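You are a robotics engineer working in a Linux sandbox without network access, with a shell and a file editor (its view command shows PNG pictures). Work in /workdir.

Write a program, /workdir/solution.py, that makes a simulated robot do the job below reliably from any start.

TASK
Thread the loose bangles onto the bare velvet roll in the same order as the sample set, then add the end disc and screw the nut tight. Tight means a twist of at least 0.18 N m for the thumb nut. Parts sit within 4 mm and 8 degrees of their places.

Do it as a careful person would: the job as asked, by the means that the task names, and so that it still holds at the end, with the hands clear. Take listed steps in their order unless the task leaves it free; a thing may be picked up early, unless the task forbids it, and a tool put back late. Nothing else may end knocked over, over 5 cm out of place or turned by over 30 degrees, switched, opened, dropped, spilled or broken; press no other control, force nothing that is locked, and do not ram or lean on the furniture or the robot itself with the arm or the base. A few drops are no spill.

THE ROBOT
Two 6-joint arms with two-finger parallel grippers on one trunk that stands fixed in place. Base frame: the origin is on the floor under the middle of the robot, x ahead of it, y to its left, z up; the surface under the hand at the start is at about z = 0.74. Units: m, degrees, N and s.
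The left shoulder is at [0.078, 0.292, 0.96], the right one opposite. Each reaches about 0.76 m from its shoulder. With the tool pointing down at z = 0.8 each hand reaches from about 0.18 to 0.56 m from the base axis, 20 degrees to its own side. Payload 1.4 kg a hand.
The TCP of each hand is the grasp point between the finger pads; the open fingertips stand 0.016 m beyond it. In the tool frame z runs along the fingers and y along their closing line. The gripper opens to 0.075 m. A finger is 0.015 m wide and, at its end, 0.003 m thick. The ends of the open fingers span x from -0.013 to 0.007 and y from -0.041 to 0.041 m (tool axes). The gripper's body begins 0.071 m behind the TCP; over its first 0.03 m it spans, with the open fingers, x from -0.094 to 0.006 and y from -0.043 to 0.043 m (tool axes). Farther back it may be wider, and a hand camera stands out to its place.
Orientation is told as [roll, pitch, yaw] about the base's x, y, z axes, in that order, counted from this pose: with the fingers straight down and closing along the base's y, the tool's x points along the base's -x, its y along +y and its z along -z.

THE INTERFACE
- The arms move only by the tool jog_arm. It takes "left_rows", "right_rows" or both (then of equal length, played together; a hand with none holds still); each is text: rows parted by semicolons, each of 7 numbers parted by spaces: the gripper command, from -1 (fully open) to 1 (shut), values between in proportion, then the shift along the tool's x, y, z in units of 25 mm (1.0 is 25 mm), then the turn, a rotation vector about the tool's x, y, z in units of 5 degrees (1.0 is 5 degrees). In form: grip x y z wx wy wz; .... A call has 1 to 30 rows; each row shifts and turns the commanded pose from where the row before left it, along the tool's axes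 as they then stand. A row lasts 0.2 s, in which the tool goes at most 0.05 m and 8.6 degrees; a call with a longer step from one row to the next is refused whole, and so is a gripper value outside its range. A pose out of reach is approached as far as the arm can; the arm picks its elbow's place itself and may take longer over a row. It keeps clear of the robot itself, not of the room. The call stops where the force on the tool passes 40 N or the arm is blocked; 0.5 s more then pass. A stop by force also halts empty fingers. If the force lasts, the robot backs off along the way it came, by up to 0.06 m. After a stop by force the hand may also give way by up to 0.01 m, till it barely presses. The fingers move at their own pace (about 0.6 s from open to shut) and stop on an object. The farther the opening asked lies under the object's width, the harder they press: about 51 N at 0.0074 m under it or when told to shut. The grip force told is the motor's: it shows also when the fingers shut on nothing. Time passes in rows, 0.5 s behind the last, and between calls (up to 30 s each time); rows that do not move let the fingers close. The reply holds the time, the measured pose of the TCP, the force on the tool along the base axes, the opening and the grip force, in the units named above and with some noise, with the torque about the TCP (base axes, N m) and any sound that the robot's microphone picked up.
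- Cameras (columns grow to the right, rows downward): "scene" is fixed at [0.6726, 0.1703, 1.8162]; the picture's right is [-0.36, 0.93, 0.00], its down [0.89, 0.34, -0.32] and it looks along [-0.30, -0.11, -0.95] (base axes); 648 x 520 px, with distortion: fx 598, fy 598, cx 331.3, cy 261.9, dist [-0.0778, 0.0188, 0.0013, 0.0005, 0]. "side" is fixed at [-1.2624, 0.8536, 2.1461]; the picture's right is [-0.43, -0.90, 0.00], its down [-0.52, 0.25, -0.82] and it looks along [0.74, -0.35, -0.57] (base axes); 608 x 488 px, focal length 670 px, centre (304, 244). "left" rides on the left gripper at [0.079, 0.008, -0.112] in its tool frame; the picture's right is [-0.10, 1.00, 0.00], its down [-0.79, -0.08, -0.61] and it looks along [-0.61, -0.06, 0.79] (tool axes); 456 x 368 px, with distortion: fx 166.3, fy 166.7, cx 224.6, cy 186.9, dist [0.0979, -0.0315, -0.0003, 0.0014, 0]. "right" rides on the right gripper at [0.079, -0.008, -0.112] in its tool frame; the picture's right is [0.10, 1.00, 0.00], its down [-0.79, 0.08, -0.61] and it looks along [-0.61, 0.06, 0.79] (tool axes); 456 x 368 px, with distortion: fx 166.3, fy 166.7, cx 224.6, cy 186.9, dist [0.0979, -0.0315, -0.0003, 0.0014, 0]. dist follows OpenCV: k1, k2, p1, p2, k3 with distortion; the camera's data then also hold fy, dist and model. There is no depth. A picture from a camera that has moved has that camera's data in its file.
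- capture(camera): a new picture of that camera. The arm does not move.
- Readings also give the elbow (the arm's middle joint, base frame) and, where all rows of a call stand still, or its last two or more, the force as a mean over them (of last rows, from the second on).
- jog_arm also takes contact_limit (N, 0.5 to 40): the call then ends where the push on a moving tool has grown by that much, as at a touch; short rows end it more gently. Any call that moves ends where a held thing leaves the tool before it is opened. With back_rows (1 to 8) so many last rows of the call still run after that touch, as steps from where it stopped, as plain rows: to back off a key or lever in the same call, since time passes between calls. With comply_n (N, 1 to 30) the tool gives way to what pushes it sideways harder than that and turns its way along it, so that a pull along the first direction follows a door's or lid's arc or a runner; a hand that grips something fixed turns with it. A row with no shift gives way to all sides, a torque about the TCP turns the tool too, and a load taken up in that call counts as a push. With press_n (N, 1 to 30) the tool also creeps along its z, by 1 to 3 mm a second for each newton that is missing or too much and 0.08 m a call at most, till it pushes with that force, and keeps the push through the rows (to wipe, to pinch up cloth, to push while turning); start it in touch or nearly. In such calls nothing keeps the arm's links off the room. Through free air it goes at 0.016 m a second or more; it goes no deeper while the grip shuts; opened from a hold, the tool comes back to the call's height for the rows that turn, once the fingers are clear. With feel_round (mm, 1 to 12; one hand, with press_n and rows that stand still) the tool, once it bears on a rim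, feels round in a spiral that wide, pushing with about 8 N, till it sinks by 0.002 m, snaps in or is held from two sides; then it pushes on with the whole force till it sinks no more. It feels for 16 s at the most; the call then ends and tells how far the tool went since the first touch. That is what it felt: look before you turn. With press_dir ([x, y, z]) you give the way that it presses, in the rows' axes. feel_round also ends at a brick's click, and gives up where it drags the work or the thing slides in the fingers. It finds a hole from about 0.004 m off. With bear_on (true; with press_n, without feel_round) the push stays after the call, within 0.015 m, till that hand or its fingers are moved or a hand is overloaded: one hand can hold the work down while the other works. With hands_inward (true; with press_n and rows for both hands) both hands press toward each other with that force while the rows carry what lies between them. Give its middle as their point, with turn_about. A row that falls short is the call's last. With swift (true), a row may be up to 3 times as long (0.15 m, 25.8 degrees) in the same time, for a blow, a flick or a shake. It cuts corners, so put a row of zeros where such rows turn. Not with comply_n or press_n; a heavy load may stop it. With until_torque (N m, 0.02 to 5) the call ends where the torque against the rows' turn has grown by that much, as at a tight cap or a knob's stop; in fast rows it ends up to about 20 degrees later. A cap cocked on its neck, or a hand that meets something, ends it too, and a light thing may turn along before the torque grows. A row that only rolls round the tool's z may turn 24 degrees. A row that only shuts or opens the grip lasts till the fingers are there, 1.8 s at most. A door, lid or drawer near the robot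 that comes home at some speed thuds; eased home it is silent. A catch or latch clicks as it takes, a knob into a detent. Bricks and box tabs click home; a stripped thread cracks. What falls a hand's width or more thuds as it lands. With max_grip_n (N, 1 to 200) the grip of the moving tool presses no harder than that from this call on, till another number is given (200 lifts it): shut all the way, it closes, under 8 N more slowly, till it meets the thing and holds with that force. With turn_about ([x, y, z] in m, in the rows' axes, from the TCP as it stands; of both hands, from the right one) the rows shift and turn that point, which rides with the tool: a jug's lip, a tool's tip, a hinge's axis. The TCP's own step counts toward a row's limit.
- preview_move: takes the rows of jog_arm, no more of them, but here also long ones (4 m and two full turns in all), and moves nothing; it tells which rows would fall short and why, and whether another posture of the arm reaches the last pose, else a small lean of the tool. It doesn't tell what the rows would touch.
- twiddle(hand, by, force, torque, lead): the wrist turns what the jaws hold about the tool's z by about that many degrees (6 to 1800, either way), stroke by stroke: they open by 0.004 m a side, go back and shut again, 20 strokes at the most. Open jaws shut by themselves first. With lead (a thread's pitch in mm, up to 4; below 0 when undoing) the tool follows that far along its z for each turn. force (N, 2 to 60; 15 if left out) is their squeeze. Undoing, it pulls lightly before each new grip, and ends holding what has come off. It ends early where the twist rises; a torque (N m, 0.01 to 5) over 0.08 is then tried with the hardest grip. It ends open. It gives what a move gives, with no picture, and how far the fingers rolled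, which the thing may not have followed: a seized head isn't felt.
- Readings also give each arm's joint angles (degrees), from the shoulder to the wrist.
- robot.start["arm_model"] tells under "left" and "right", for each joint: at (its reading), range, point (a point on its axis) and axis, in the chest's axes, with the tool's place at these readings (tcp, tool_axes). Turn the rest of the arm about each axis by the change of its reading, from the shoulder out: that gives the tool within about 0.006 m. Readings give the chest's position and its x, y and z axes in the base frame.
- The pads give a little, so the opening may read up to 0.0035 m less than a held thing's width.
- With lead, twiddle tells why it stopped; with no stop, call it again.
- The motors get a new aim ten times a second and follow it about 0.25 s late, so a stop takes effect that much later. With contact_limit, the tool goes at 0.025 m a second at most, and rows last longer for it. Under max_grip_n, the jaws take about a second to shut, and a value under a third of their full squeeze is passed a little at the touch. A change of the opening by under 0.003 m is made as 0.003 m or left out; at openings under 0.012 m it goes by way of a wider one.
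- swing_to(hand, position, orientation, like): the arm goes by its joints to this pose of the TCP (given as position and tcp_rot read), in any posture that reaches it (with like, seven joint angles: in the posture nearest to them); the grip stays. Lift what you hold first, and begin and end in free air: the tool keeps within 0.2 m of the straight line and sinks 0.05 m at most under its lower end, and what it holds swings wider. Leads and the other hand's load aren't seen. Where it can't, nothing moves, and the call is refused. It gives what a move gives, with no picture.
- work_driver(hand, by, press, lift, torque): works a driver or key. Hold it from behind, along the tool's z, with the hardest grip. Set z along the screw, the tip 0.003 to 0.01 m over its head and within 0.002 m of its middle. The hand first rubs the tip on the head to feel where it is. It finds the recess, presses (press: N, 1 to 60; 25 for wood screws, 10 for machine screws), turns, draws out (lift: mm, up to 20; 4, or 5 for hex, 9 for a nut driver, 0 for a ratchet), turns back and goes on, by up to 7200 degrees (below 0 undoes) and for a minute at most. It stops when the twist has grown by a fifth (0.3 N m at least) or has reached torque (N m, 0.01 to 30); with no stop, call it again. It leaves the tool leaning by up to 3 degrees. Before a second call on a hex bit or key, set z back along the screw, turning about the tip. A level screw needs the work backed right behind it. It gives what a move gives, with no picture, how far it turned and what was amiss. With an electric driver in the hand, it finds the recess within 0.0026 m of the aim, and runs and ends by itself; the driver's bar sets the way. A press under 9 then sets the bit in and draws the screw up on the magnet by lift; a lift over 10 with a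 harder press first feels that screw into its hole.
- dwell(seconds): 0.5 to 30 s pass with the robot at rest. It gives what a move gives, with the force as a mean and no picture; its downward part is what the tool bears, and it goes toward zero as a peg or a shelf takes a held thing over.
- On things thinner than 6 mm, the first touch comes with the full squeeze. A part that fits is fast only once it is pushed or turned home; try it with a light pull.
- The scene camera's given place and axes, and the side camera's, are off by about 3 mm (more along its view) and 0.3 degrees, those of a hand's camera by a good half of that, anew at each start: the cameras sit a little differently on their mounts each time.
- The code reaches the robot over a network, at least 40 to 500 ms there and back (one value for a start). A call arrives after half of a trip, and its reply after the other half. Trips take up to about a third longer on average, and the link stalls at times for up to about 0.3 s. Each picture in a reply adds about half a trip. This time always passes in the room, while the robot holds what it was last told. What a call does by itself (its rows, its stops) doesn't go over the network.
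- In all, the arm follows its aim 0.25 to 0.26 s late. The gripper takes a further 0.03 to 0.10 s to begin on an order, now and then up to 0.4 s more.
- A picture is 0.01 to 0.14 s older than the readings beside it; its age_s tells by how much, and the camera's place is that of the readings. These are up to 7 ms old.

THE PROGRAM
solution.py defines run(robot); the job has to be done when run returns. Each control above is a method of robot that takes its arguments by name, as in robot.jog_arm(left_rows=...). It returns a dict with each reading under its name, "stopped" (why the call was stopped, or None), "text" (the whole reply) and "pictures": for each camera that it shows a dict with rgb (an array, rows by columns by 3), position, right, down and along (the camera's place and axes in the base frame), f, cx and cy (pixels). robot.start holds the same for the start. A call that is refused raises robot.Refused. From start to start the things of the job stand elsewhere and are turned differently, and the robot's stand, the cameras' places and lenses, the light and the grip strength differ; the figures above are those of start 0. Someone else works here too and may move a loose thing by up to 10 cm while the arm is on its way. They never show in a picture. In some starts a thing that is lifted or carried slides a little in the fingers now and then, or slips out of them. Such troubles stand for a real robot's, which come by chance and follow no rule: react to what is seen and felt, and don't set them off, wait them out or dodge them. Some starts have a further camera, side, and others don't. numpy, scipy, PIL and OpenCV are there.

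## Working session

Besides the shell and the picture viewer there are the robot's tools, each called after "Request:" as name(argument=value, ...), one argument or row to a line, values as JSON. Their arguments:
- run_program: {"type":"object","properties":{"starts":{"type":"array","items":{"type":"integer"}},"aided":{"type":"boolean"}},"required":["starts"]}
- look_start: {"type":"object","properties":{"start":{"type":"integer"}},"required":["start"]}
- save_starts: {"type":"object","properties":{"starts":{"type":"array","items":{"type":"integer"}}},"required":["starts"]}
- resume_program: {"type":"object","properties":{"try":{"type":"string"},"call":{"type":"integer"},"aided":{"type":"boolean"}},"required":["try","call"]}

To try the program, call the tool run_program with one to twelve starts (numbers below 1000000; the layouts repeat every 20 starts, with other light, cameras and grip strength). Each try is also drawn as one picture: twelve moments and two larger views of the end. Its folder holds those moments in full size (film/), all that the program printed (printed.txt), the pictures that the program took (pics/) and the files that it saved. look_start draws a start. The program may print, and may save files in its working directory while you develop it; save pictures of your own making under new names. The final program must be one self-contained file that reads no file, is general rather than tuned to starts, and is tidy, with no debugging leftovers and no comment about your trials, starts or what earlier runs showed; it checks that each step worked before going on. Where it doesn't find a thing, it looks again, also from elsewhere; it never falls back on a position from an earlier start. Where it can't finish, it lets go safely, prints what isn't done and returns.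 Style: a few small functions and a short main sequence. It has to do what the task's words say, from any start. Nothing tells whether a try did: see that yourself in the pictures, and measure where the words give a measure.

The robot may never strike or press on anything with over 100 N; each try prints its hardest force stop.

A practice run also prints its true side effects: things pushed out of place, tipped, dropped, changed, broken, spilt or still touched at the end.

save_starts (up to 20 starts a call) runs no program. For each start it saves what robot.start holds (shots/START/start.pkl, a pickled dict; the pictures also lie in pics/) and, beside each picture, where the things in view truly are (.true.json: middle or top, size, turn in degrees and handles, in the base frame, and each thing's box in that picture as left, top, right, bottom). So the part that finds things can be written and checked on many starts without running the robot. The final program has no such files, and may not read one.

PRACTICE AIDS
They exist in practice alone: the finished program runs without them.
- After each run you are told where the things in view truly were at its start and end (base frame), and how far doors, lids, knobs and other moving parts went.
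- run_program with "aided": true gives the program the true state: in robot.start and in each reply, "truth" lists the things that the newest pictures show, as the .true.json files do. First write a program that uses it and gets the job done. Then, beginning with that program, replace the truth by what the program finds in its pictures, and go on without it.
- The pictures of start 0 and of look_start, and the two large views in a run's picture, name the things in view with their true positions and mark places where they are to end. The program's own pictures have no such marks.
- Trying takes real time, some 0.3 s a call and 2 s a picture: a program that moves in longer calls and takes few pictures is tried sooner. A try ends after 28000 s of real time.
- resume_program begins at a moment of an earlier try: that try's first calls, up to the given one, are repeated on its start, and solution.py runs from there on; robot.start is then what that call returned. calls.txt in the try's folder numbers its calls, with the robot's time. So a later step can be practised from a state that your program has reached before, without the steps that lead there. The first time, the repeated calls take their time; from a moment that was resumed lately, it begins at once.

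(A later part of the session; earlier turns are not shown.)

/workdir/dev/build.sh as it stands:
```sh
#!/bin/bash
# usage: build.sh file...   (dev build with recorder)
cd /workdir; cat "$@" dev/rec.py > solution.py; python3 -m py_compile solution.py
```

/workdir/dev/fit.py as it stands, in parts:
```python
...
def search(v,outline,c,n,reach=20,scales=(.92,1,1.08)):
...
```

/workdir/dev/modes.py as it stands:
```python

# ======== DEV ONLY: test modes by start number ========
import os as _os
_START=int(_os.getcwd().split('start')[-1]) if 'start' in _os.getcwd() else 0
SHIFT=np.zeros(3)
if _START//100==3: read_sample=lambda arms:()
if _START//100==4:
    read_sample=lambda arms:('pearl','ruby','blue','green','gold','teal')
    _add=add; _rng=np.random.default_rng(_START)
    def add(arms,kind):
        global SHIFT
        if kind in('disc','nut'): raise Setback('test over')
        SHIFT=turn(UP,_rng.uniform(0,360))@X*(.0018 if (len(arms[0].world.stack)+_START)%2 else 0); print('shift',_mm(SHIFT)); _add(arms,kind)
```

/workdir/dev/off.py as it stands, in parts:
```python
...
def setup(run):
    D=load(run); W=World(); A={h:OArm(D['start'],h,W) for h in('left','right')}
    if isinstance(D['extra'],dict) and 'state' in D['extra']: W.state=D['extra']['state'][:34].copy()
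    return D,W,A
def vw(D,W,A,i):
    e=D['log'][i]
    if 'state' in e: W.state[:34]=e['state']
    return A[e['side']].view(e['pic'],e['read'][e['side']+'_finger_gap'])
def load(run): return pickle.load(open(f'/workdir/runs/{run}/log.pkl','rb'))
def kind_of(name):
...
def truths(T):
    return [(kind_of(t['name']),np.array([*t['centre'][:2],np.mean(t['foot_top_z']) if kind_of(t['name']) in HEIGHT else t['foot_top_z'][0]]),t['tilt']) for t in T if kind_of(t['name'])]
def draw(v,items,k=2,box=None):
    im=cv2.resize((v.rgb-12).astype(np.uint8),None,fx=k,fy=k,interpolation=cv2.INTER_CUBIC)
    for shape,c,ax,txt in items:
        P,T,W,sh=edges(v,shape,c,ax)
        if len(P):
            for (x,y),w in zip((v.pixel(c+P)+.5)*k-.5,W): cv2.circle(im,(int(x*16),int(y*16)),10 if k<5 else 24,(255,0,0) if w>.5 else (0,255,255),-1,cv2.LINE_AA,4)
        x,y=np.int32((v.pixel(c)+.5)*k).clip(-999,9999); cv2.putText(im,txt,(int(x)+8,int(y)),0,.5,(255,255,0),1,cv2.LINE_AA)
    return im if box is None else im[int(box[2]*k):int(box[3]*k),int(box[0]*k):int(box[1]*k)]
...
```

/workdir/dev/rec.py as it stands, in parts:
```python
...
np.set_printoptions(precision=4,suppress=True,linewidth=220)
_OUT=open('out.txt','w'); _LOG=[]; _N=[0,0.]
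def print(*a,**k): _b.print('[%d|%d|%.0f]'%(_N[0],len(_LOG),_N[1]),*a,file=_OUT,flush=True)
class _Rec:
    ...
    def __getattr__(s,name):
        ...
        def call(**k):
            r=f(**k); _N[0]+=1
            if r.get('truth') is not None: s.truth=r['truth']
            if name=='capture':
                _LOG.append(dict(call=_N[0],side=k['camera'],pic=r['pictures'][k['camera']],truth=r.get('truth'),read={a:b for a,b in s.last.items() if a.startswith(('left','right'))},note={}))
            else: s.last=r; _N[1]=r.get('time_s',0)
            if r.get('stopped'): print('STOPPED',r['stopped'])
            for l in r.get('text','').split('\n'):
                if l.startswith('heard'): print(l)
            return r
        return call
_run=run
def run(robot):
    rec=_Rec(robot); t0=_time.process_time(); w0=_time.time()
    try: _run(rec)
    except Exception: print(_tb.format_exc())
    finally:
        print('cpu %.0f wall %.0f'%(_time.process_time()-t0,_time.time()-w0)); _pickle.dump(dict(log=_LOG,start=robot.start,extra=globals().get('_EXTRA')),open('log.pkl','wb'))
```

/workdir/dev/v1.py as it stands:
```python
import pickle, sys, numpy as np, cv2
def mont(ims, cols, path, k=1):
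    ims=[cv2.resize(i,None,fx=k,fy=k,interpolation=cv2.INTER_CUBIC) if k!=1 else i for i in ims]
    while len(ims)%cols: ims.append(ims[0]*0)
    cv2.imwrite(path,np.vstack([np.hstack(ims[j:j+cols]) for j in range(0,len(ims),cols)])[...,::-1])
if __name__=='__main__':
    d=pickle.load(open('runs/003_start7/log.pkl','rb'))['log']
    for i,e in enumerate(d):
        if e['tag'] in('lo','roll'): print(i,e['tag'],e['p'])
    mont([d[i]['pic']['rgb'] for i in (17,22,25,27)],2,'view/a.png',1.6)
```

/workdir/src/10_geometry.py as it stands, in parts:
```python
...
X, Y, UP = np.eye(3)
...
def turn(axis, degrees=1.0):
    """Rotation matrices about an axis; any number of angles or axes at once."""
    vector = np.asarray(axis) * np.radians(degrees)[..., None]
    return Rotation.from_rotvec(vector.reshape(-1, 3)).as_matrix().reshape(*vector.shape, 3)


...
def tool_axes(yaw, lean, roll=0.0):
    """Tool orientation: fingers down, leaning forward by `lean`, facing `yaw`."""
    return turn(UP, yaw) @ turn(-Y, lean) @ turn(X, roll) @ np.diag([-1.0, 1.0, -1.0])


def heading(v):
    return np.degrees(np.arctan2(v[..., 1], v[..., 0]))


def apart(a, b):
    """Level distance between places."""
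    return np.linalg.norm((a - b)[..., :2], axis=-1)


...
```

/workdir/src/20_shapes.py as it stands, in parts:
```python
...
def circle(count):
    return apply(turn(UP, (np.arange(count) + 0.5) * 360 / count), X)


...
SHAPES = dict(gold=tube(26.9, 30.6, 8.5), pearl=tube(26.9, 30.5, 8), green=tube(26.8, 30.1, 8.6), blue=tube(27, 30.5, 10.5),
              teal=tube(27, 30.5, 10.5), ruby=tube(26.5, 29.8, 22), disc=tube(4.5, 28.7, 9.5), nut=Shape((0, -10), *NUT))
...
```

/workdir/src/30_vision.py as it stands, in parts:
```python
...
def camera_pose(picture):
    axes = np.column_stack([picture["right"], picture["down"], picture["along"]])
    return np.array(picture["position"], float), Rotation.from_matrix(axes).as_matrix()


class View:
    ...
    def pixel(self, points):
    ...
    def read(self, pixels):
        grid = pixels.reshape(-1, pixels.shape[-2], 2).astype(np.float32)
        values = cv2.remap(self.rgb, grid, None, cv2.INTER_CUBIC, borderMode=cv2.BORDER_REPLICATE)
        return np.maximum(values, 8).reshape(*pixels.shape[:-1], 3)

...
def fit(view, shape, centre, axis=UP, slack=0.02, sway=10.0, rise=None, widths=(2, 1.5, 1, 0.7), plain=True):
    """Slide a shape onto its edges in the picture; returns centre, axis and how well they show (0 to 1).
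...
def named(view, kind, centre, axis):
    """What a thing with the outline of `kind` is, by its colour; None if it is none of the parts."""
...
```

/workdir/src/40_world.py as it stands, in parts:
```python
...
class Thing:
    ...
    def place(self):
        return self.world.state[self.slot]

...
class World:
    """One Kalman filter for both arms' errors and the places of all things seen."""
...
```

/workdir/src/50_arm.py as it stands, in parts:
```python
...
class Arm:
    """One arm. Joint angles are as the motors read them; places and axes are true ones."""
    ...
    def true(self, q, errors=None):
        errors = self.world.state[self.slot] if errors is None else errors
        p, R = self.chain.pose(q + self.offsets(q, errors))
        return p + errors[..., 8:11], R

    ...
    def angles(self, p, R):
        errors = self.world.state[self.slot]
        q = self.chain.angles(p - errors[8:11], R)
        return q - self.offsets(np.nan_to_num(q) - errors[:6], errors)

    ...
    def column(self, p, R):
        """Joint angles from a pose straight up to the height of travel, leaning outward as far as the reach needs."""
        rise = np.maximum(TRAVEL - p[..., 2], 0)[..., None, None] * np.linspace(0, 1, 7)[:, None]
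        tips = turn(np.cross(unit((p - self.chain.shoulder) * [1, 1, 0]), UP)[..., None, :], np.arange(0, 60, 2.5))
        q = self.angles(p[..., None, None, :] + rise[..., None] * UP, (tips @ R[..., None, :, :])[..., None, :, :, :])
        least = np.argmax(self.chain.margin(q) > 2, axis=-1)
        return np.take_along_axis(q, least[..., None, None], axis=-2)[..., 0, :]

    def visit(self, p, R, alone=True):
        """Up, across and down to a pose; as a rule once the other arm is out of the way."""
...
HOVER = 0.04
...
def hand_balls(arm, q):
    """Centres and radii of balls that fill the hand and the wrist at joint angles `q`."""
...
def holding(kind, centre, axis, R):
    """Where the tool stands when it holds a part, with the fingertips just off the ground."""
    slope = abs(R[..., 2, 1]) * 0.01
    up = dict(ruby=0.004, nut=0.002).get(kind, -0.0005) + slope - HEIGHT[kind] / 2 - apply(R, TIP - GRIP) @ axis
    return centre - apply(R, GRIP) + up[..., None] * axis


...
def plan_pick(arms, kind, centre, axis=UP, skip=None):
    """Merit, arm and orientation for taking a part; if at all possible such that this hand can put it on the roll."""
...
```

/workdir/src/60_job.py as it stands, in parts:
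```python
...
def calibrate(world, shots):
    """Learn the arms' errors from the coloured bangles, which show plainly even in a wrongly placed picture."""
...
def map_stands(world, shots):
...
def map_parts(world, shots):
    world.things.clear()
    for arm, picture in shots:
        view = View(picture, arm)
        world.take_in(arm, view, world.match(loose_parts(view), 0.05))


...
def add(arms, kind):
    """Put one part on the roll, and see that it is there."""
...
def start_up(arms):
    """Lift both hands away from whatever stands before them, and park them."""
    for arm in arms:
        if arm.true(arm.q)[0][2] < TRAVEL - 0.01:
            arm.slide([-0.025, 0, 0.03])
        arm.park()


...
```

```bash
cd /workdir; grep -h 'STOPPED' runs/025_start*/out.txt | grep -v 'left the tool' | cut -c1-130 | sort -k3 | awk '{print}' | head -30; grep -n -e '^26[5-9]' -e '^29[0-3]' runs/025_start401/calls.txt | cut -c1-220 | head; ls runs/025_start401
```

```text
[293|87|937] STOPPED stopped in row 15 (right hand): the arm was blocked; the commanded pose is now the measured one
[410|132|1532] STOPPED stopped in row 15 (right hand): the force on the tool passed its limit at 40 N (the readings are from after
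[1528|448|6094] STOPPED stopped in row 21 (left hand): the force on the tool passed its limit at 40 N (the readings are from after
[312|91|1001] STOPPED stopped in row 25 (right hand): the arm was blocked; the commanded pose is now the measured one
[303|89|970] STOPPED stopped in row 26 (right hand): the arm was blocked; the commanded pose is now the measured one
[321|93|1032] STOPPED stopped in row 26 (right hand): the arm was blocked; the commanded pose is now the measured one
[269|82|845] STOPPED stopped in row 27 (right hand): the arm was blocked (forearm on something outside); the commanded pose is now
[1539|450|6128] STOPPED stopped in row 4 (right hand): the force on the tool passed its limit at 40 N (the readings are from after
[581|184|2236] STOPPED stopped in row 5 (right hand): the force on the tool passed its limit at 46 N (the readings are from after 
[286|89|825] STOPPED stopped in row 7 (right hand): the force on the tool passed its limit at 42 N (the readings are from after th
[179|55|484] STOPPED stopped in row 7 (right hand): the force on the tool passed its limit at 43 N (the readings are from after th
265:265 827.5 s jog_arm
266:266 833.3 s jog_arm
267:267 837.9 s jog_arm
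268:268 838.8 s jog_arm
269:269 844.6 s jog_arm
290:290 924.3 s jog_arm
291:291 927.1 s jog_arm
292:292 933.7 s jog_arm
293:293 937.2 s jog_arm
calls.txt
film
film.png
log.pkl
out.txt
pics
printed.txt
solution.py
```

```bash
cd /workdir; python3 - <<'E'
import sys; sys.path.insert(0,'dev')
from off import *
import json
D,W,A=setup('025_start401'); a=A['right']; c=a.chain
print(c.shoulder,c.out,c.upper,c.fore,c.neck,c.wrist,c.low,c.high)
st=pickle.load(open('shots/0/start.pkl','rb')); pic=st['pictures']['side']; eye,axes=camera_pose(pic); im=cv2.resize(pic['rgb'],None,fx=6,fy=6,interpolation=cv2.INTER_CUBIC)
class R: start=st
for side in('left','right'):
    a=Arm(R,side,World()); c=a.chain; q=a.q
    B,r=hand_balls(a,q); sw=turn(UP,q[0]); e=c.shoulder+sw@(c.out*X+c.upper*turn(Y,q[1])@X); j4=e+sw@(c.fore*turn(Y,q[1]+q[2])@X)
    B=np.vstack([B,np.linspace(e,j4,5)]); r=np.append(r,[.035]*5)
    for b,rr in zip(B,r):
        l=(b-eye)@axes; u=(l[:2]/l[2]*pic['f']+[pic['cx'],pic['cy']])*6; cv2.circle(im,tuple(np.int32(u)),int(rr/l[2]*pic['f']*6),(255,0,0),1)
    print(u/6)
cv2.imwrite('view/a.png',im[600:1600,1200:2600,::-1])
E
```

```text
[ 0.06 -0.3   0.96] 0.020000249998437525 0.26399100363459355 0.2521429356535693 0.074093495177884 [-0.044  -0.     -0.1662] [-148.0006 -177.9779   15.     -164.2229  -87.9998 -117.9987] [172.9994  28.0221 161.2056  11.7771  88.0002 118.0013]
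[277.8769 152.1725]
[363.3052 136.8712]
```

View /workdir/view/a.png

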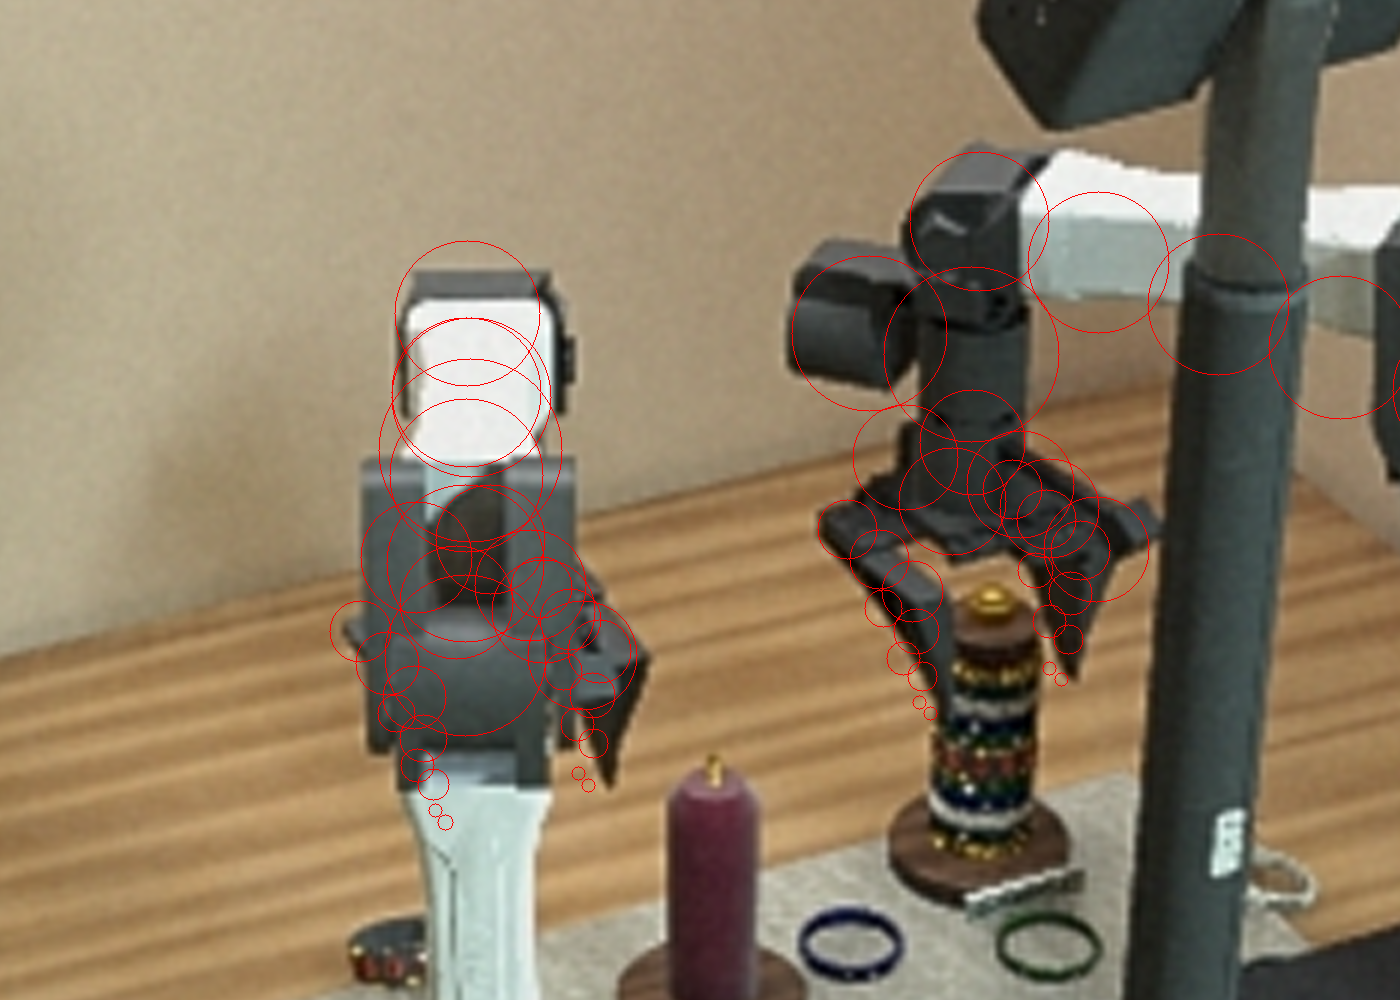

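```bash
cd /workdir; rm -f view/*.png; python3 - <<'E'
import sys; sys.path.insert(0,'dev')
from off import *
ims=[]
for n,cam in((0,'side'),(0,'scene'),(1,'scene'),(2,'scene')):
    st=pickle.load(open(f'shots/{n}/start.pkl','rb')); pic=st['pictures'][cam]; eye,axes=camera_pose(pic); im=cv2.resize(pic['rgb'],None,fx=1.3,fy=1.3,interpolation=cv2.INTER_CUBIC); print(eye,pic['f'])
    for x,col in((0,(255,0,0)),(.06,(0,255,0)),(.12,(0,0,255))):
        for z in np.arange(.85,1.6,.05):
            l=(np.array([x,0,z])-eye)@axes
            if l[2]>.05: u=(l[:2]/l[2]*pic['f']+[pic['cx'],pic['cy']])*1.3; cv2.circle(im,tuple(np.int32(u)),2,col,-1)
    ims.append(cv2.resize(im,(800,640)))
mont(ims,2,'view/a.png')
E
```

```text
[-1.2624  0.8536  2.1461] 670.4
[0.6726 0.1703 1.8162] 598.0
[0.0236 0.0047 1.4928] 333.6
[0.6182 0.2086 1.8679] 539.1
```

View /workdir/view/a.png

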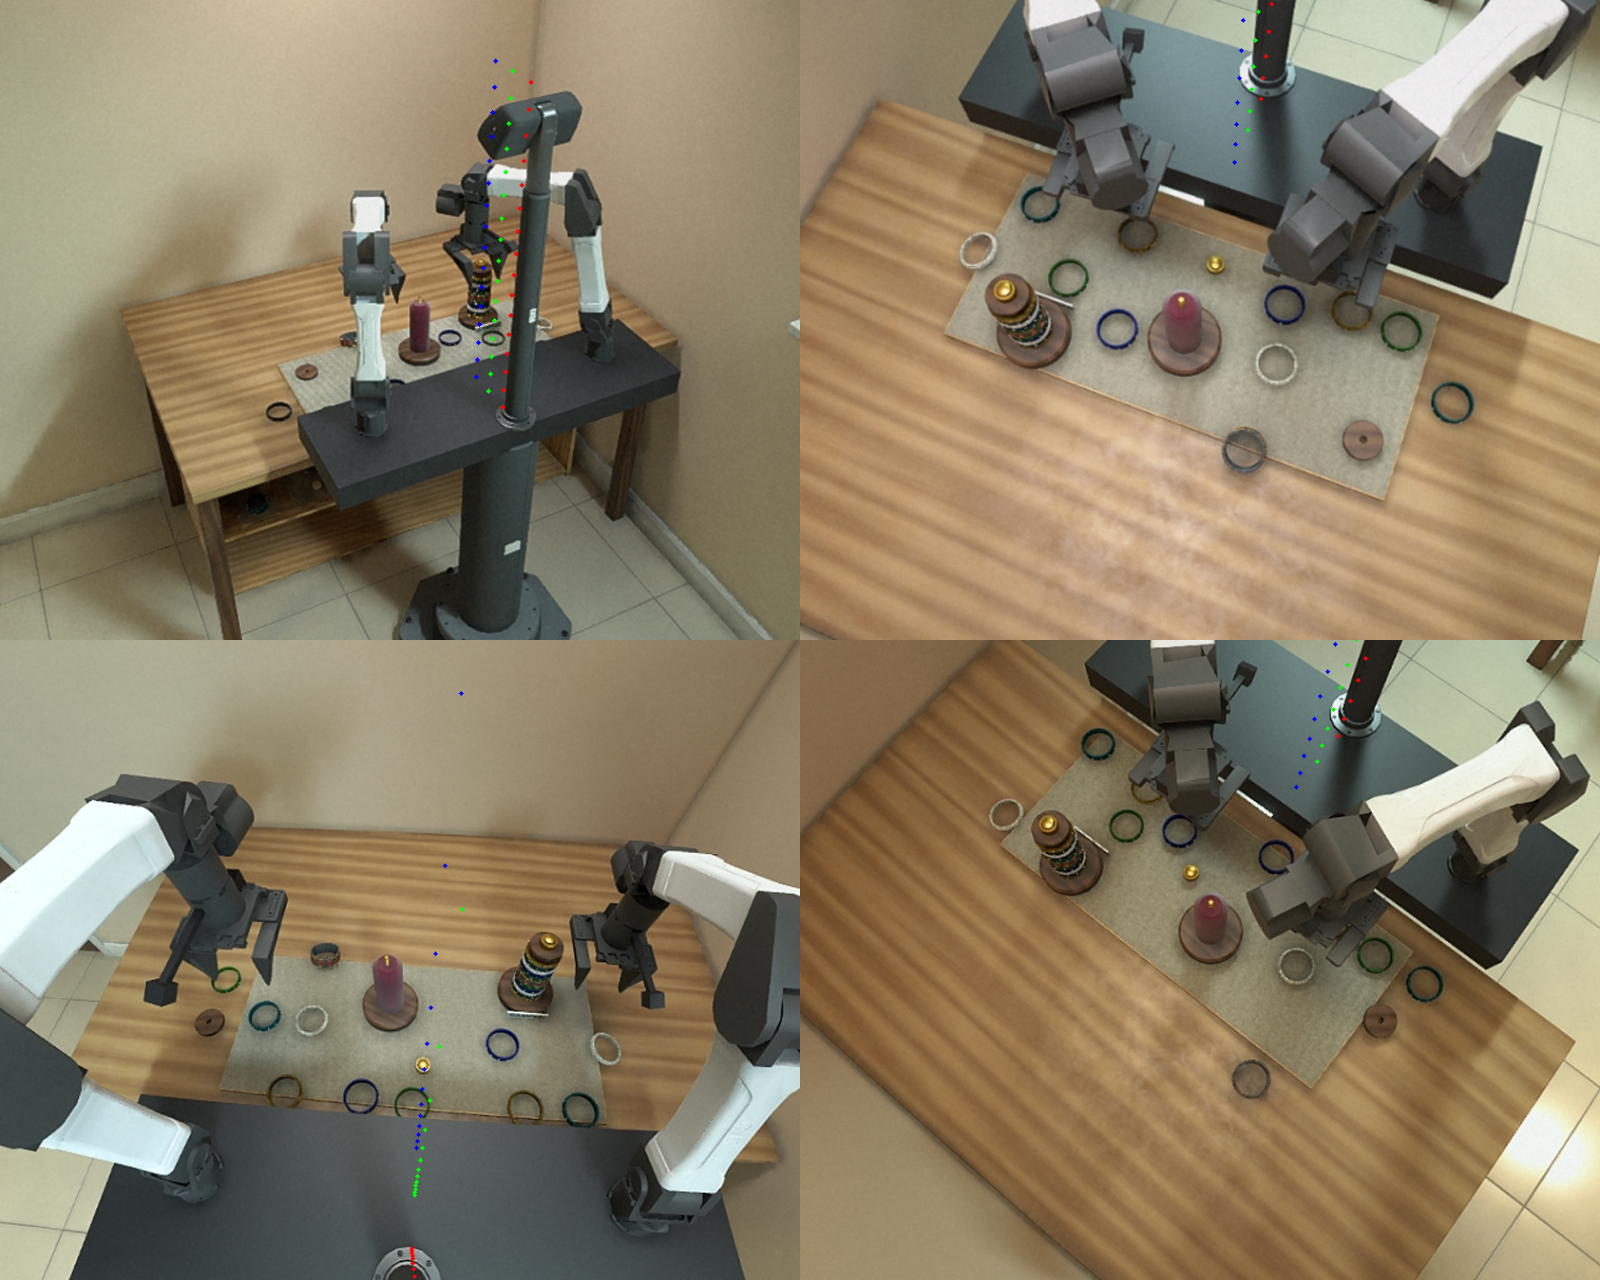

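```bash
cd /workdir; rm -f view/*.png; cat > dev/e4.py <<'E'
from off import *
def dbg(*a): pass
exec(open('/workdir/src/60_job.py').read())
run=sys.argv[1]; D,W,A=setup(run); arms=list(A.values()); arms[0].other,arms[1].other=arms[::-1]
shots=[(A[e['side']],dict(e['pic'],gap=.075)) for e in D['log'][:16]]
calibrate(W,shots); map_stands(W,shots); map_parts(W,shots)
T=truths(D['start']['truth']); print({k:t.place for k,t in W.stands.items()})
for t in W.things:
    k,c,tilt=min(T,key=lambda x:apart(x[1],t.place)); val,arm,R=plan_pick(arms,t.kind,t.place,t.axis,t)
    print(t.kind,t.place.round(3),'%.2f'%sum(t.votes.values()),k if apart(c,t.place)<.03 else 'PHANTOM','| %.1f'%val,arm.side,'yaw %.0f lean %.0f'%(heading(R[:,2]),np.degrees(np.arcsin(-R[2,0]))),arm.angles(holding(t.kind,t.place,t.axis,R)+HOVER*UP,R).round())
E
python3 dev/e4.py 025_start401; python3 dev/e4.py 025_start410
```

```text
{'roll': array([0.4074, 0.0635, 0.751 ]), 'sample': array([ 0.4571, -0.2061,  0.751 ])}
green [0.451 0.42  0.742] 1.00 green | 10.2 left yaw 17 lean 16 [ 17. -54.  87. -45.   2.  -2.]
teal [0.368 0.31  0.755] 1.53 teal | 10.2 left yaw 2 lean 16 [  2. -73. 114. -53.   2.  -2.]
disc [0.35  0.423 0.745] 0.90 disc | 10.0 left yaw 5 lean 20 [ 26. -73. 117. -60.  -6.  -1.]
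blue [0.223 0.099 0.757] 1.86 blue | 6.5 left yaw -61 lean 4 [-51. -73. 114. -41.   1.   8.]
gold [0.222 0.237 0.756] 0.88 gold | 6.3 left yaw -21 lean 4 [-21. -89. 133. -44.   2.  -1.]
pearl [0.366 0.215 0.754] 1.01 pearl | 10.0 left yaw -38 lean 15 [-12. -71. 111. -51.  -6.   0.]
ruby [0.516 0.213 0.759] 0.62 ruby | 9.8 left yaw 22 lean 2 [-10. -28.  35.  -6.   3. -21.]
green [0.215 0.008 0.756] 1.91 green | 6.2 left yaw -42 lean 4 [-60. -61.  95. -34.   3. -19.]
blue [ 0.337 -0.156  0.757] 2.14 blue | 10.0 left yaw -39 lean 16 [-59. -25.  30. -16.   7. -21.]
teal [ 0.221 -0.287  0.759] 1.42 teal | -17.5 right yaw 5 lean 4 [  6. -94. 137. -46.  -1.   0.]
gold [ 0.22  -0.19   0.757] 1.04 gold | 5.8 left yaw 28 lean 4 [-68. -24.  28.   0.   6. -98.]
nut [ 0.287 -0.008  0.762] 0.21 nut | 10.2 left yaw -54 lean 16 [-53. -61.  94. -45.   1.  -1.]
pearl [ 0.341 -0.356  0.756] 0.96 pearl | 9.5 right yaw 15 lean 16 [-19. -80. 124. -60.  10.   6.]
{'sample': array([ 0.5894, -0.291 ,  0.751 ]), 'roll': array([ 0.5185, -0.0751,  0.7511])}
green [0.397 0.236 0.754] 1.17 green | -14.9 left yaw -11 lean 16 [-11. -69. 107. -57.  -0.   1.]
blue [ 0.346 -0.017  0.756] 1.96 blue | 9.8 right yaw 45 lean 24 [ 45. -63.  99. -62.  -1.   0.]
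gold [0.343 0.145 0.755] 1.27 gold | 9.8 right yaw 58 lean 24 [ 58. -38.  56. -43.  -1.   0.]
pearl [0.494 0.101 0.753] 0.43 pearl | 9.6 right yaw 43 lean 28 [ 43. -24.  29. -35.  -1.   0.]
teal [0.54  0.324 0.742] 0.78 teal | -14.9 left yaw 3 lean 16 [  3. -42.  64. -42.  -0.   1.]
disc [0.585 0.205 0.757] 0.16 disc | -14.9 left yaw -10 lean 16 [-11. -29.  35. -26.  -0.   1.]
ruby [ 0.634 -0.047  0.755] 0.32 ruby | -104.0 right yaw 34 lean 32 [23. nan nan nan  5. -9.]
blue [ 0.388 -0.187  0.757] 1.83 blue | 9.8 right yaw 19 lean 24 [ 20. -73. 115. -67.  -1.   1.]
gold [ 0.366 -0.295  0.755] 1.29 gold | 9.8 right yaw 1 lean 24 [  2. -81. 125. -70.  -1.   1.]
nut [ 0.412 -0.079  0.759] 0.32 nut | 9.5 right yaw 12 lean 28 [ 35. -63.  99. -65. -11.  20.]
teal [ 0.37  -0.43   0.757] 1.10 teal | 9.3 right yaw 6 lean 21 [-30. -73. 114. -64.  14.  -2.]
pearl [ 0.555 -0.416  0.754] 0.27 pearl | 9.8 right yaw -13 lean 24 [-13. -43.  66. -48.  -1.   0.]
green [ 0.474 -0.284  0.755] 1.01 green | 9.5 right yaw -8 lean 28 [  4. -64. 101. -67.  -6.  10.]
```

```bash
cd /workdir; grep -n '' runs/025_start401/out.txt | sed -n '/^[0-9]*:\[171/,/\[269/p' | cut -c1-140; cat >> dev/e4.py <<'E'
if len(sys.argv)>2:
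    a=int(sys.argv[2]); shots=[(A[e['side']],dict(e['pic'],gap=.075)) for e in D['log'][a:a+16]]; map_parts(W,shots); print()
    for t in W.things:
        k,c,tilt=min(T,key=lambda x:apart(x[1],t.place)); val,arm,R=plan_pick(arms,t.kind,t.place,t.axis,t)
        if apart(c,t.place)>.03 or arm.side=='right': print(t.kind,t.place.round(3),'%.2f'%sum(t.votes.values()),k if apart(c,t.place)<.03 else 'PHANTOM','| %.1f'%val,arm.side,'yaw %.0f lean %.0f'%(heading(R[:,2]),np.degrees(np.arcsin(-R[2,0]))),arm.angles(holding(t.kind,t.place,t.axis,R)+HOVER*UP,R).round())
E
python3 dev/e4.py 025_start401 63 | tail -6
```

```text
41:[171|55|444] check q0.75 pearl | None [(0.907, 41)]
42:[176|56|465] inspect left teal [0.368 0.311 0.756] tilt 0 teal q0.74 d (-0.4 +0.3 +0.2) tilt 1 T(+11.1 -0.3 -1.1) tilt 0 
43:[179|57|479] inspect left green [0.45  0.422 0.742] tilt 0 green q0.76 d (-0.2 +0.1 +0.2) tilt 1 T(+10.3 -0.0 -2.5) tilt 0 
44:[182|58|495] inspect left blue [ 0.337 -0.156  0.758] tilt 0 blue q0.77 d (+1.1 +0.1 +0.9) tilt 0 T(+8.2 -0.7 +0.6) tilt 0 
45:[187|59|520] inspect right pearl [ 0.342 -0.354  0.755] tilt 14 pearl q0.71 d (+1.5 +0.1 -1.9) tilt 14 T(+7.1 +0.7 +3.9) tilt 13 
46:[192|60|544] inspect left blue [0.223 0.099 0.758] tilt 0 blue q0.75 d (+1.0 -0.7 +0.4) tilt 1 T(+8.9 -0.9 +0.7) tilt 0 
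47:[195|61|558] inspect left gold [0.222 0.236 0.756] tilt 0 none T(+9.7 -0.6 -0.0) tilt 0 
48:[200|62|581] inspect right green [ 0.222 -0.009  0.742] tilt 7 none T(+16.2 -18.0 -13.7) tilt 0 
49:[204|63|597] inspect right teal [ 0.221 -0.287  0.76 ] tilt 0 teal q0.75 d (+1.8 -0.9 -1.8) tilt 2 T(+8.2 -1.1 +2.6) tilt 0 
50:[258|80|788] inspect left teal [0.368 0.311 0.756] tilt 0 teal q0.69 d (+0.2 -0.1 +0.0) tilt 2 T(+10.7 -0.0 -1.3) tilt 0 
51:[261|81|808] inspect left green [0.451 0.421 0.742] tilt 0 green q0.62 d (+0.7 +0.0 -0.4) tilt 0 T(+10.9 -1.1 -2.6) tilt 0 
52:[264|82|823] inspect left blue [ 0.338 -0.157  0.757] tilt 0 none T(+9.1 -1.5 +0.1) tilt 0 
53:[269|82|845] STOPPED stopped in row 27 (right hand): the arm was blocked (forearm on something outside); the commanded pose is now the me
gold [ 0.22  -0.191  0.757] 1.03 gold | 5.8 left yaw 28 lean 4 [-68. -24.  28.   0.   6. -98.]
nut [ 0.287 -0.009  0.762] 0.21 nut | 10.2 left yaw -54 lean 16 [-53. -61.  94. -45.   1.  -1.]
pearl [ 0.341 -0.356  0.756] 0.96 pearl | 9.5 right yaw 14 lean 16 [-19. -80. 124. -60.  10.   6.]

teal [ 0.222 -0.288  0.759] 2.46 teal | -17.6 right yaw 4 lean 4 [  5. -93. 137. -46.  -1.   0.]
pearl [ 0.343 -0.357  0.754] 1.18 pearl | 9.8 right yaw -8 lean 27 [-12. -86. 133. -72.   1.  -0.]
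```

```bash
cd /workdir; cat > dev/e5.py <<'E'
from off import *
import re,os
ims=[];seen=set()
for run in sorted(os.listdir('/workdir/runs')):
    if not run.startswith(sys.argv[1]): continue
    L=[l for l in open(f'/workdir/runs/{run}/out.txt') if ' inspect ' in l and ' none' in l]
    if not L: continue
    D,W,A=setup(run)
    for l in L:
        i=int(l.split('|')[1])-1; kind=l.split()[3]; p=np.array(re.search(r'\[([ \-\d.]+)\] tilt',l).group(1).split(),float); key=(run,kind,tuple(np.round(p/.03)))
        if key in seen: continue
        seen.add(key); v=vw(D,W,A,i); v.screens=[]; c,ax,q=fit(v,SHAPES[kind],p); print(len(ims),run,i,kind,p,'q%.2f'%q,q and named(v,kind,c,ax),l.split('none')[1].strip())
        cx,cy=v.pixel(p).clip(60,[396,308]).astype(int); im=draw(v,[],2,(cx-60,cx+60,cy-60,cy+60)).copy(); cv2.putText(im,f'{len(ims)} {kind}',(4,16),0,.6,(255,255,0),2); ims.append(im)
mont(ims[:28],7,'view/a.png')
E
python3 dev/e5.py 025
```

```text
0 025_start300 28 nut [0.246 0.022 0.761] q0.10 None T(+1.1 -3.3 +0.4) tilt 0
1 025_start303 39 nut [ 0.408 -0.025  0.76 ] q0.10 None T(-29.5 +50.9 -1.2) tilt 0
2 025_start303 215 gold [ 0.368 -0.191  0.753] q0.27 blue T(-9.4 +44.4 -2.6) tilt 0
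3 025_start303 264 nut [0.266 0.19  0.758] q0.40 None T(-261.2 +253.6 -182.3) tilt 0
4 025_start303 265 nut [0.262 0.085 0.758] q0.36 None T(-264.8 +149.0 -181.5) tilt 0
5 025_start306 72 nut [0.551 0.146 0.758] q0.11 None T(+171.6 +206.3 -181.8) tilt 0
6 025_start306 97 pearl [0.319 0.128 0.758] q0.48 pearl T(-7.1 +1.5 +2.3) tilt 0
7 025_start306 136 blue [ 0.197 -0.077  0.759] q0.03 pearl T(-7.6 +1.7 +1.5) tilt 0
8 025_start306 153 nut [0.556 0.153 0.758] q0.12 None T(+177.4 +213.3 -181.7) tilt 0
9 025_start306 177 nut [0.634 0.08  0.758] q0.07 None T(+254.7 +139.6 -181.7) tilt 0
10 025_start306 182 pearl [ 0.377 -0.384  0.751] q0.33 pearl T(-8.7 +0.8 +0.4) tilt 11
11 025_start312 230 nut [ 0.525 -0.075  0.76 ] q0.22 None T(+47.4 -153.7 -178.4) tilt 26
12 025_start312 290 pearl [ 0.509 -0.332  0.756] q0.37 pearl T(-1.9 -1.4 +2.5) tilt 19
13 025_start312 308 nut [ 0.522 -0.072  0.76 ] q0.26 None T(+44.4 -151.0 -178.3) tilt 26
14 025_start316 28 nut [0.363 0.045 0.761] q0.08 None T(-10.5 +1.4 +0.4) tilt 0
15 025_start316 62 ruby [0.598 0.15  0.756] q0.48 ruby T(-9.1 +2.1 -2.9) tilt 15
16 025_start316 131 pearl [ 0.468 -0.323  0.755] q0.41 pearl T(-10.7 +2.6 +0.3) tilt 20
17 025_start401 60 gold [0.222 0.236 0.756] q0.48 gold T(+9.7 -0.6 -0.0) tilt 0
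18 025_start401 61 green [ 0.222 -0.009  0.742] q0.25 pearl T(+16.2 -18.0 -13.7) tilt 0
19 025_start401 81 blue [ 0.338 -0.157  0.757] q0.04 pearl T(+9.1 -1.5 +0.1) tilt 0
20 025_start402 49 blue [0.197 0.035 0.756] q0.28 blue T(-12.3 +1.1 -0.7) tilt 0
21 025_start402 243 teal [ 0.489 -0.062  0.752] q0.02 pearl T(+254.8 +298.5 -5.4) tilt 0
22 025_start402 315 ruby [ 0.485 -0.059  0.76 ] q0.03 pearl T(+94.3 -85.9 -144.5) tilt 16
23 025_start402 423 gold [0.232 0.183 0.756] q0.00 0.0 T(-12.5 +2.9 +0.4) tilt 0
24 025_start407 44 nut [0.341 0.045 0.773] q0.25 None T(-43.0 +189.9 +11.7) tilt 0
25 025_start409 158 blue [0.435 0.109 0.777] q0.06 pearl T(+9.9 +133.3 -121.8) tilt 19
26 025_start409 223 blue [0.436 0.11  0.774] q0.08 pearl T(+11.0 +133.6 -125.5) tilt 19
27 025_start409 234 disc [0.181 0.046 0.767] q0.07 pearl T(-312.2 -233.3 +11.3) tilt 0
28 025_start409 251 blue [0.447 0.137 0.763] q0.07 pearl T(+21.9 +160.5 -136.1) tilt 19
29 025_start409 282 pearl [ 0.427 -0.236  0.756] q0.24 pearl T(+31.1 +162.1 +5.7) tilt 11
```

View /workdir/view/a.png

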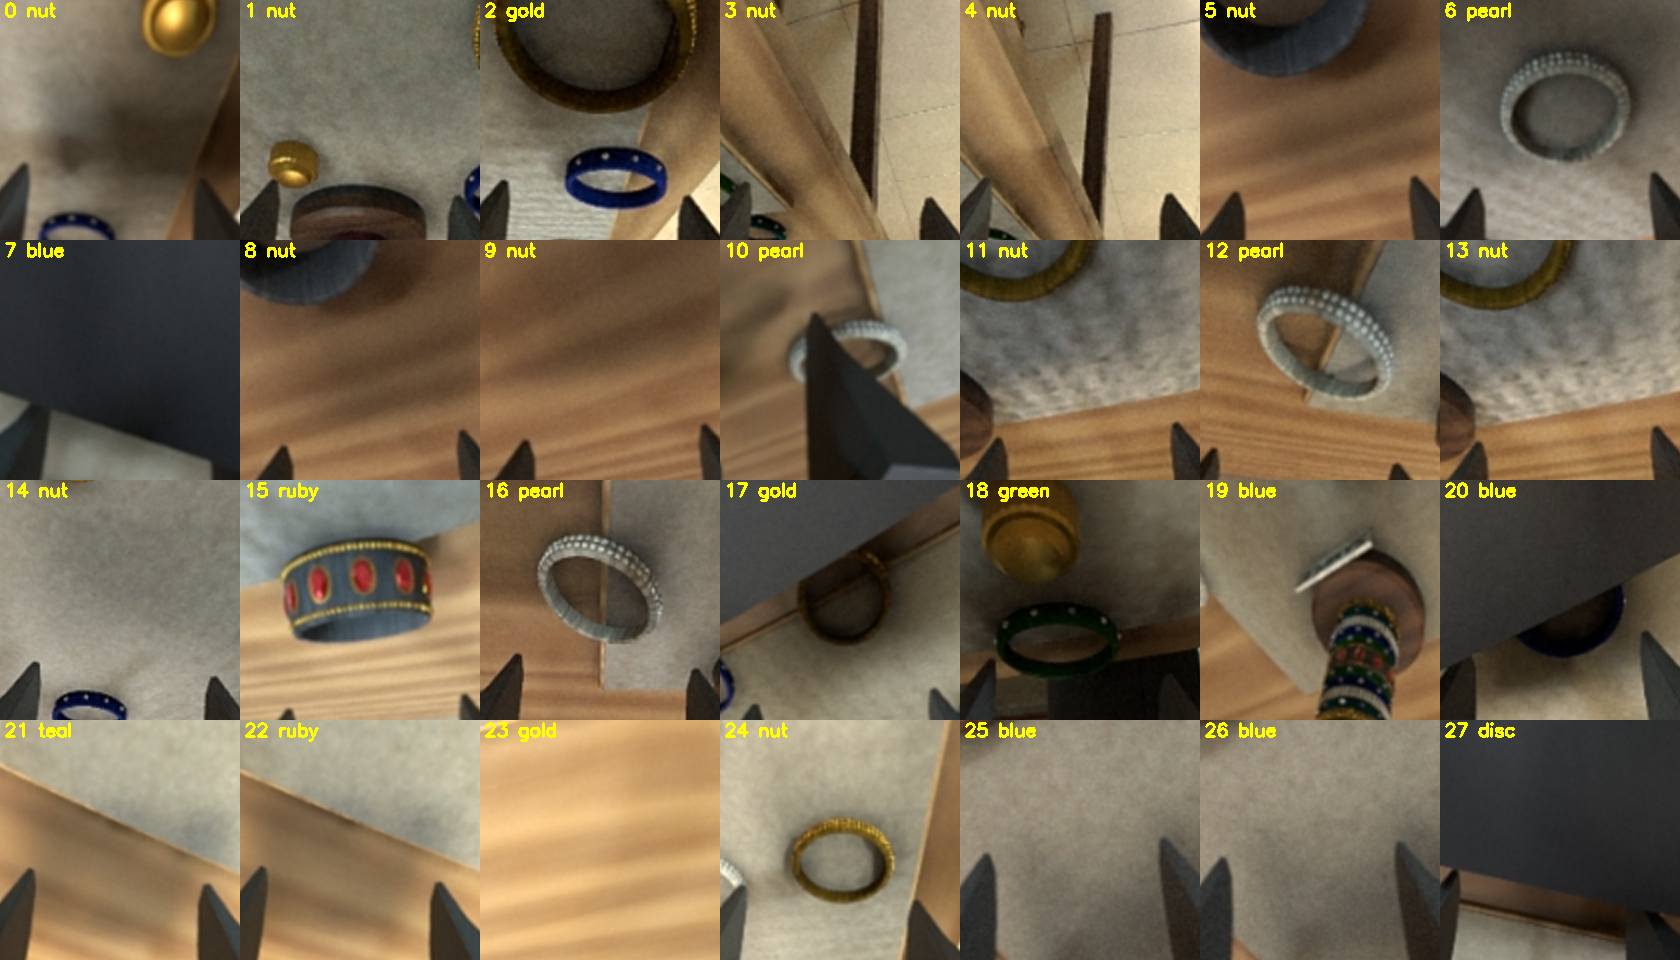

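```bash
cd /workdir; rm -f view/*.png; python3 - <<'E'
import sys; sys.path.insert(0,'dev')
from off import *
for run,idx in(('025_start303',[246,250,255,260,262,263,264,265,266]),('025_start402',[419,420,421,422,423,424]),('025_start401',[59,60,61,62,79,80,81,82,83])):
    D,W,A=setup(run)
    for i in idx:
        e=D['log'][i]; h=e['side']; r=e['read']; a=A[h]; a.read(r); print(run[-3:],i,e['call'],h,r[h+'_position'],r[h+'_tcp_rot'],r[h+'_joint angles'],a.q.round())
E
sed -n '/^\[[0-9]*|26[3-6]|/p' runs/025_start303/out.txt | cut -c1-150; sed -n '/^\[[0-9]*|42[1-5]|/p' runs/025_start402/out.txt | cut -c1-150
```

```text
303 246 768 right [0.491, 0.0567, 0.8181] [-0.5, -34.8, -7.3] [44.4, 58.9, 0.0, 56.0, 42.3, 116.9, 46.3] [ 44. -31.  42. -34. -27.  46.]
303 250 783 left [0.3821, 0.375, 1.0008] [1.0, -1.3, -49.8] [-7.0, 16.7, 0.0, 80.3, 81.4, 89.5, -56.8] [  7. -73.  67.   5.  -1.  57.]
303 255 796 left [0.2505, -0.0061, 0.9972] [-1.4, -2.8, -25.4] [54.8, 26.1, 0.0, 68.0, 82.7, 90.2, 29.3] [-55. -64.  54.   7.   0. -29.]
303 260 811 right [0.3365, -0.1883, 0.9938] [1.0, -1.8, -18.0] [17.3, 11.5, 0.0, 88.4, 78.0, 90.3, 35.3] [ 17. -78.  75.   2.  -0.  35.]
303 262 816 right [0.4195, -0.0264, 1.0042] [-12.2, -3.3, 110.9] [43.0, 34.5, 0.0, 54.6, 78.3, 91.5, -67.7] [ 43. -55.  41.   2.  -2. -68.]
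303 263 819 right [0.2524, 0.0151, 0.991] [0.9, -4.4, 31.4] [56.2, 27.3, 0.0, 67.5, 80.8, 91.0, 24.8] [ 56. -63.  54.   5.  -1.  25.]
303 264 822 right [0.2677, 0.196, 0.8195] [-3.8, -31.0, 72.0] [68.1, 47.8, 0.0, 76.9, 24.3, 91.7, -3.4] [ 68. -42.  63. -52.  -2.  -3.]
303 265 825 right [0.264, 0.0916, 0.8147] [-4.4, -30.3, 77.6] [62.6, 29.7, 0.0, 109.4, 10.6, 86.8, -13.0] [ 63. -60.  96. -66.   3. -13.]
303 266 828 right [0.3547, -0.1359, 0.8122] [-2.7, -26.8, 33.5] [30.1, 13.6, 0.0, 132.7, 6.9, 91.2, -3.1] [ 30. -76. 119. -69.  -1.  -3.]
402 419 1423 left [0.302, 0.2448, 1.0006] [-1.1, -4.1, 4.3] [10.3, 0.2, 0.0, 99.1, 76.4, 90.0, 14.5] [-10. -90.  85.   0.  -0. -15.]
402 420 1426 left [0.4783, 0.1135, 1.009] [11.3, -8.4, -81.3] [28.5, 39.3, 0.0, 44.9, 81.8, 90.3, -52.0] [-28. -51.  32.   5.   0.  52.]
402 421 1429 left [0.2982, 0.074, 0.9985] [-2.6, -3.4, -1.6] [38.9, 16.1, 0.0, 81.4, 78.1, 90.0, 37.2] [-39. -74.  68.   2.  -0. -37.]
402 422 1435 right [0.4774, -0.3247, 0.8012] [8.6, -15.6, -25.7] [-6.5, 35.0, 0.0, 100.8, 26.6, 87.0, 18.5] [ -7. -55.  87. -50.   3.  18.]
402 423 1439 right [0.5412, -0.1864, 0.9355] [6.7, -14.7, -19.7] [11.3, 47.6, 0.0, 47.1, 69.2, 91.7, 29.9] [ 11. -42.  33.  -7.  -2.  30.]
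402 424 1445 left [0.1987, 0.0108, 0.8154] [-4.6, -7.5, -10.7] [59.9, 19.9, 0.0, 120.2, 31.5, 92.7, 48.7] [-60. -70. 106. -45.   3. -49.]
401 59 192 left [0.2223, 0.1118, 0.8157] [1.2, -0.9, -59.0] [51.3, 15.6, 0.0, 126.9, 36.4, 91.1, -7.7] [-51. -74. 113. -40.   1.   8.]
401 60 195 left [0.2144, 0.2436, 0.885] [1.4, -0.8, -19.9] [21.1, -10.8, 0.0, 136.3, 53.7, 91.4, 1.2] [ -21. -101.  123.  -23.    1.   -1.]
401 61 200 right [0.2273, -0.0117, 0.7951] [9.6, -34.0, 155.9] [51.8, 38.9, 0.0, 98.7, 62.4, 60.4, -112.4] [  52.  -51.   85.  -14.   30. -112.]
401 62 204 right [0.2149, -0.287, 0.905] [-0.8, -1.7, 5.0] [5.5, -15.5, 0.0, 134.9, 59.0, 90.8, 0.5] [   6. -105.  121.  -17.   -1.    1.]
401 79 258 left [0.3113, 0.2453, 0.8115] [-1.3, -12.7, 7.3] [11.0, 7.8, 0.0, 137.0, 22.7, 92.8, 17.9] [-11. -82. 123. -54.   3. -18.]
401 80 261 left [0.3913, 0.3541, 0.8] [-0.8, -12.3, 22.3] [-10.0, 24.4, 0.0, 117.7, 25.7, 91.8, 12.0] [ 10. -66. 104. -51.   2. -12.]
401 81 264 left [0.3836, -0.087, 1.0216] [-5.3, -24.9, -19.2] [50.4, 52.0, 0.0, 19.3, 84.5, 97.9, 28.3] [-50. -38.   7.   8.   8. -28.]
401 82 274 right [0.3406, -0.0009, 0.8923] [-0.5, -30.2, 46.1] [47.1, 15.9, 0.0, 109.2, 24.7, 91.0, 0.9] [ 47. -74.  95. -52.  -1.   1.]
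401 83 276 right [0.3297, 0.0081, 0.8883] [-0.8, -29.9, 37.2] [50.6, 16.8, 0.0, 108.9, 25.3, 97.4, 11.6] [ 51. -73.  95. -51.  -7.  12.]
[822|265|2891] inspect right nut [0.266 0.19  0.758] tilt 0 none T(-261.2 +253.6 -182.3) tilt 0 
[825|266|2905] inspect right nut [0.262 0.085 0.758] tilt 0 none T(-264.8 +149.0 -181.5) tilt 0 
[1435|423|5724] inspect right pearl [ 0.43  -0.401  0.749] tilt 10 pearl q0.69 d (-0.0 +0.0 -0.0) tilt 10 T(-13.8 +3.5 -0.2) tilt 9 
[1439|424|5736] inspect right gold [0.232 0.183 0.756] tilt 0 none T(-12.5 +2.9 +0.4) tilt 0 
[1445|425|5758] inspect left blue [0.196 0.037 0.757] tilt 0 none T(-12.9 +2.9 -0.0) tilt 0 
```

```bash
cd /workdir; python3 - <<'E'
import sys; sys.path.insert(0,'dev')
from off import *
S={s:load(f'025_start{s}')['log'][i]['state'].round(4).tolist() for s,i in((401,80),(402,422))}
open('dev/x_short.py','w').write('''
_S=%r
def run(robot):
    world = World(); world.state=np.array(_S[_START])
    arms = [Arm(robot, side, world) for side in ("left", "right")]
    arms[0].other, arms[1].other = arms[::-1]
    start_up(arms); L,Rr=arms
    for arm,p,yaw,lean in [(L,(.45,.42,.85),17,16),(L,(.338,-.157,.85),-39,16),(L,(.45,.42,.85),17,16),(L,(.22,-.19,.85),28,4),(Rr,(.43,-.4,.85),-25,15),(Rr,(.232,.183,.85),70,4),(Rr,(.43,-.4,.85),-25,15),(Rr,(.232,.183,.85),0,4),(Rr,(.222,-.287,.82),5,4)]:
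        try: arm.visit(np.array(p),tool_axes(yaw,lean))
        except Setback as e: print(e)
        print(arm.side,p,arm.true(arm.q)[0],arm.aim.round(),arm.q.round(),'top',arm.column(np.array(p),tool_axes(yaw,lean))[-1].round())
'''%S)
s=open('dev/rec.py').read()
s=s.replace("""            if r.get('stopped'): print('STOPPED',r['stopped'])
            for l in r.get('text','').split('\\n'):
                if l.startswith('heard'): print(l)
""","""            if r.get('stopped') and 'left the tool' not in r['stopped']:
                h='left' if 'left hand' in r['stopped'] else 'right'
                print('STOPPED',r['stopped'][:100],r[h+'_position'],r[h+'_tcp_rot'],r[h+'_force'],[f.name for f in _tb.extract_stack()[-7:-1]])
            for l in r.get('text','').split('\\n') if name!='capture' else []:
                if l and not l.startswith(('time_s','left_','right_','chest ','stopped','truth')): print('TEXT',l[:250])
            if _N[1]>_LIMIT[0] or _time.time()-_W0>_LIMIT[1]: raise RuntimeError('dev limit')
""").replace("_OUT=open(","_LIMIT=globals().get('_LIMIT',(3600,5400)); _W0=_time.time()\n_OUT=open(")
open('dev/rec.py','w').write(s)
E
bash dev/build.sh src/*.py dev/dbg.py dev/modes.py dev/x_short.py
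```

```text
(no output)
```

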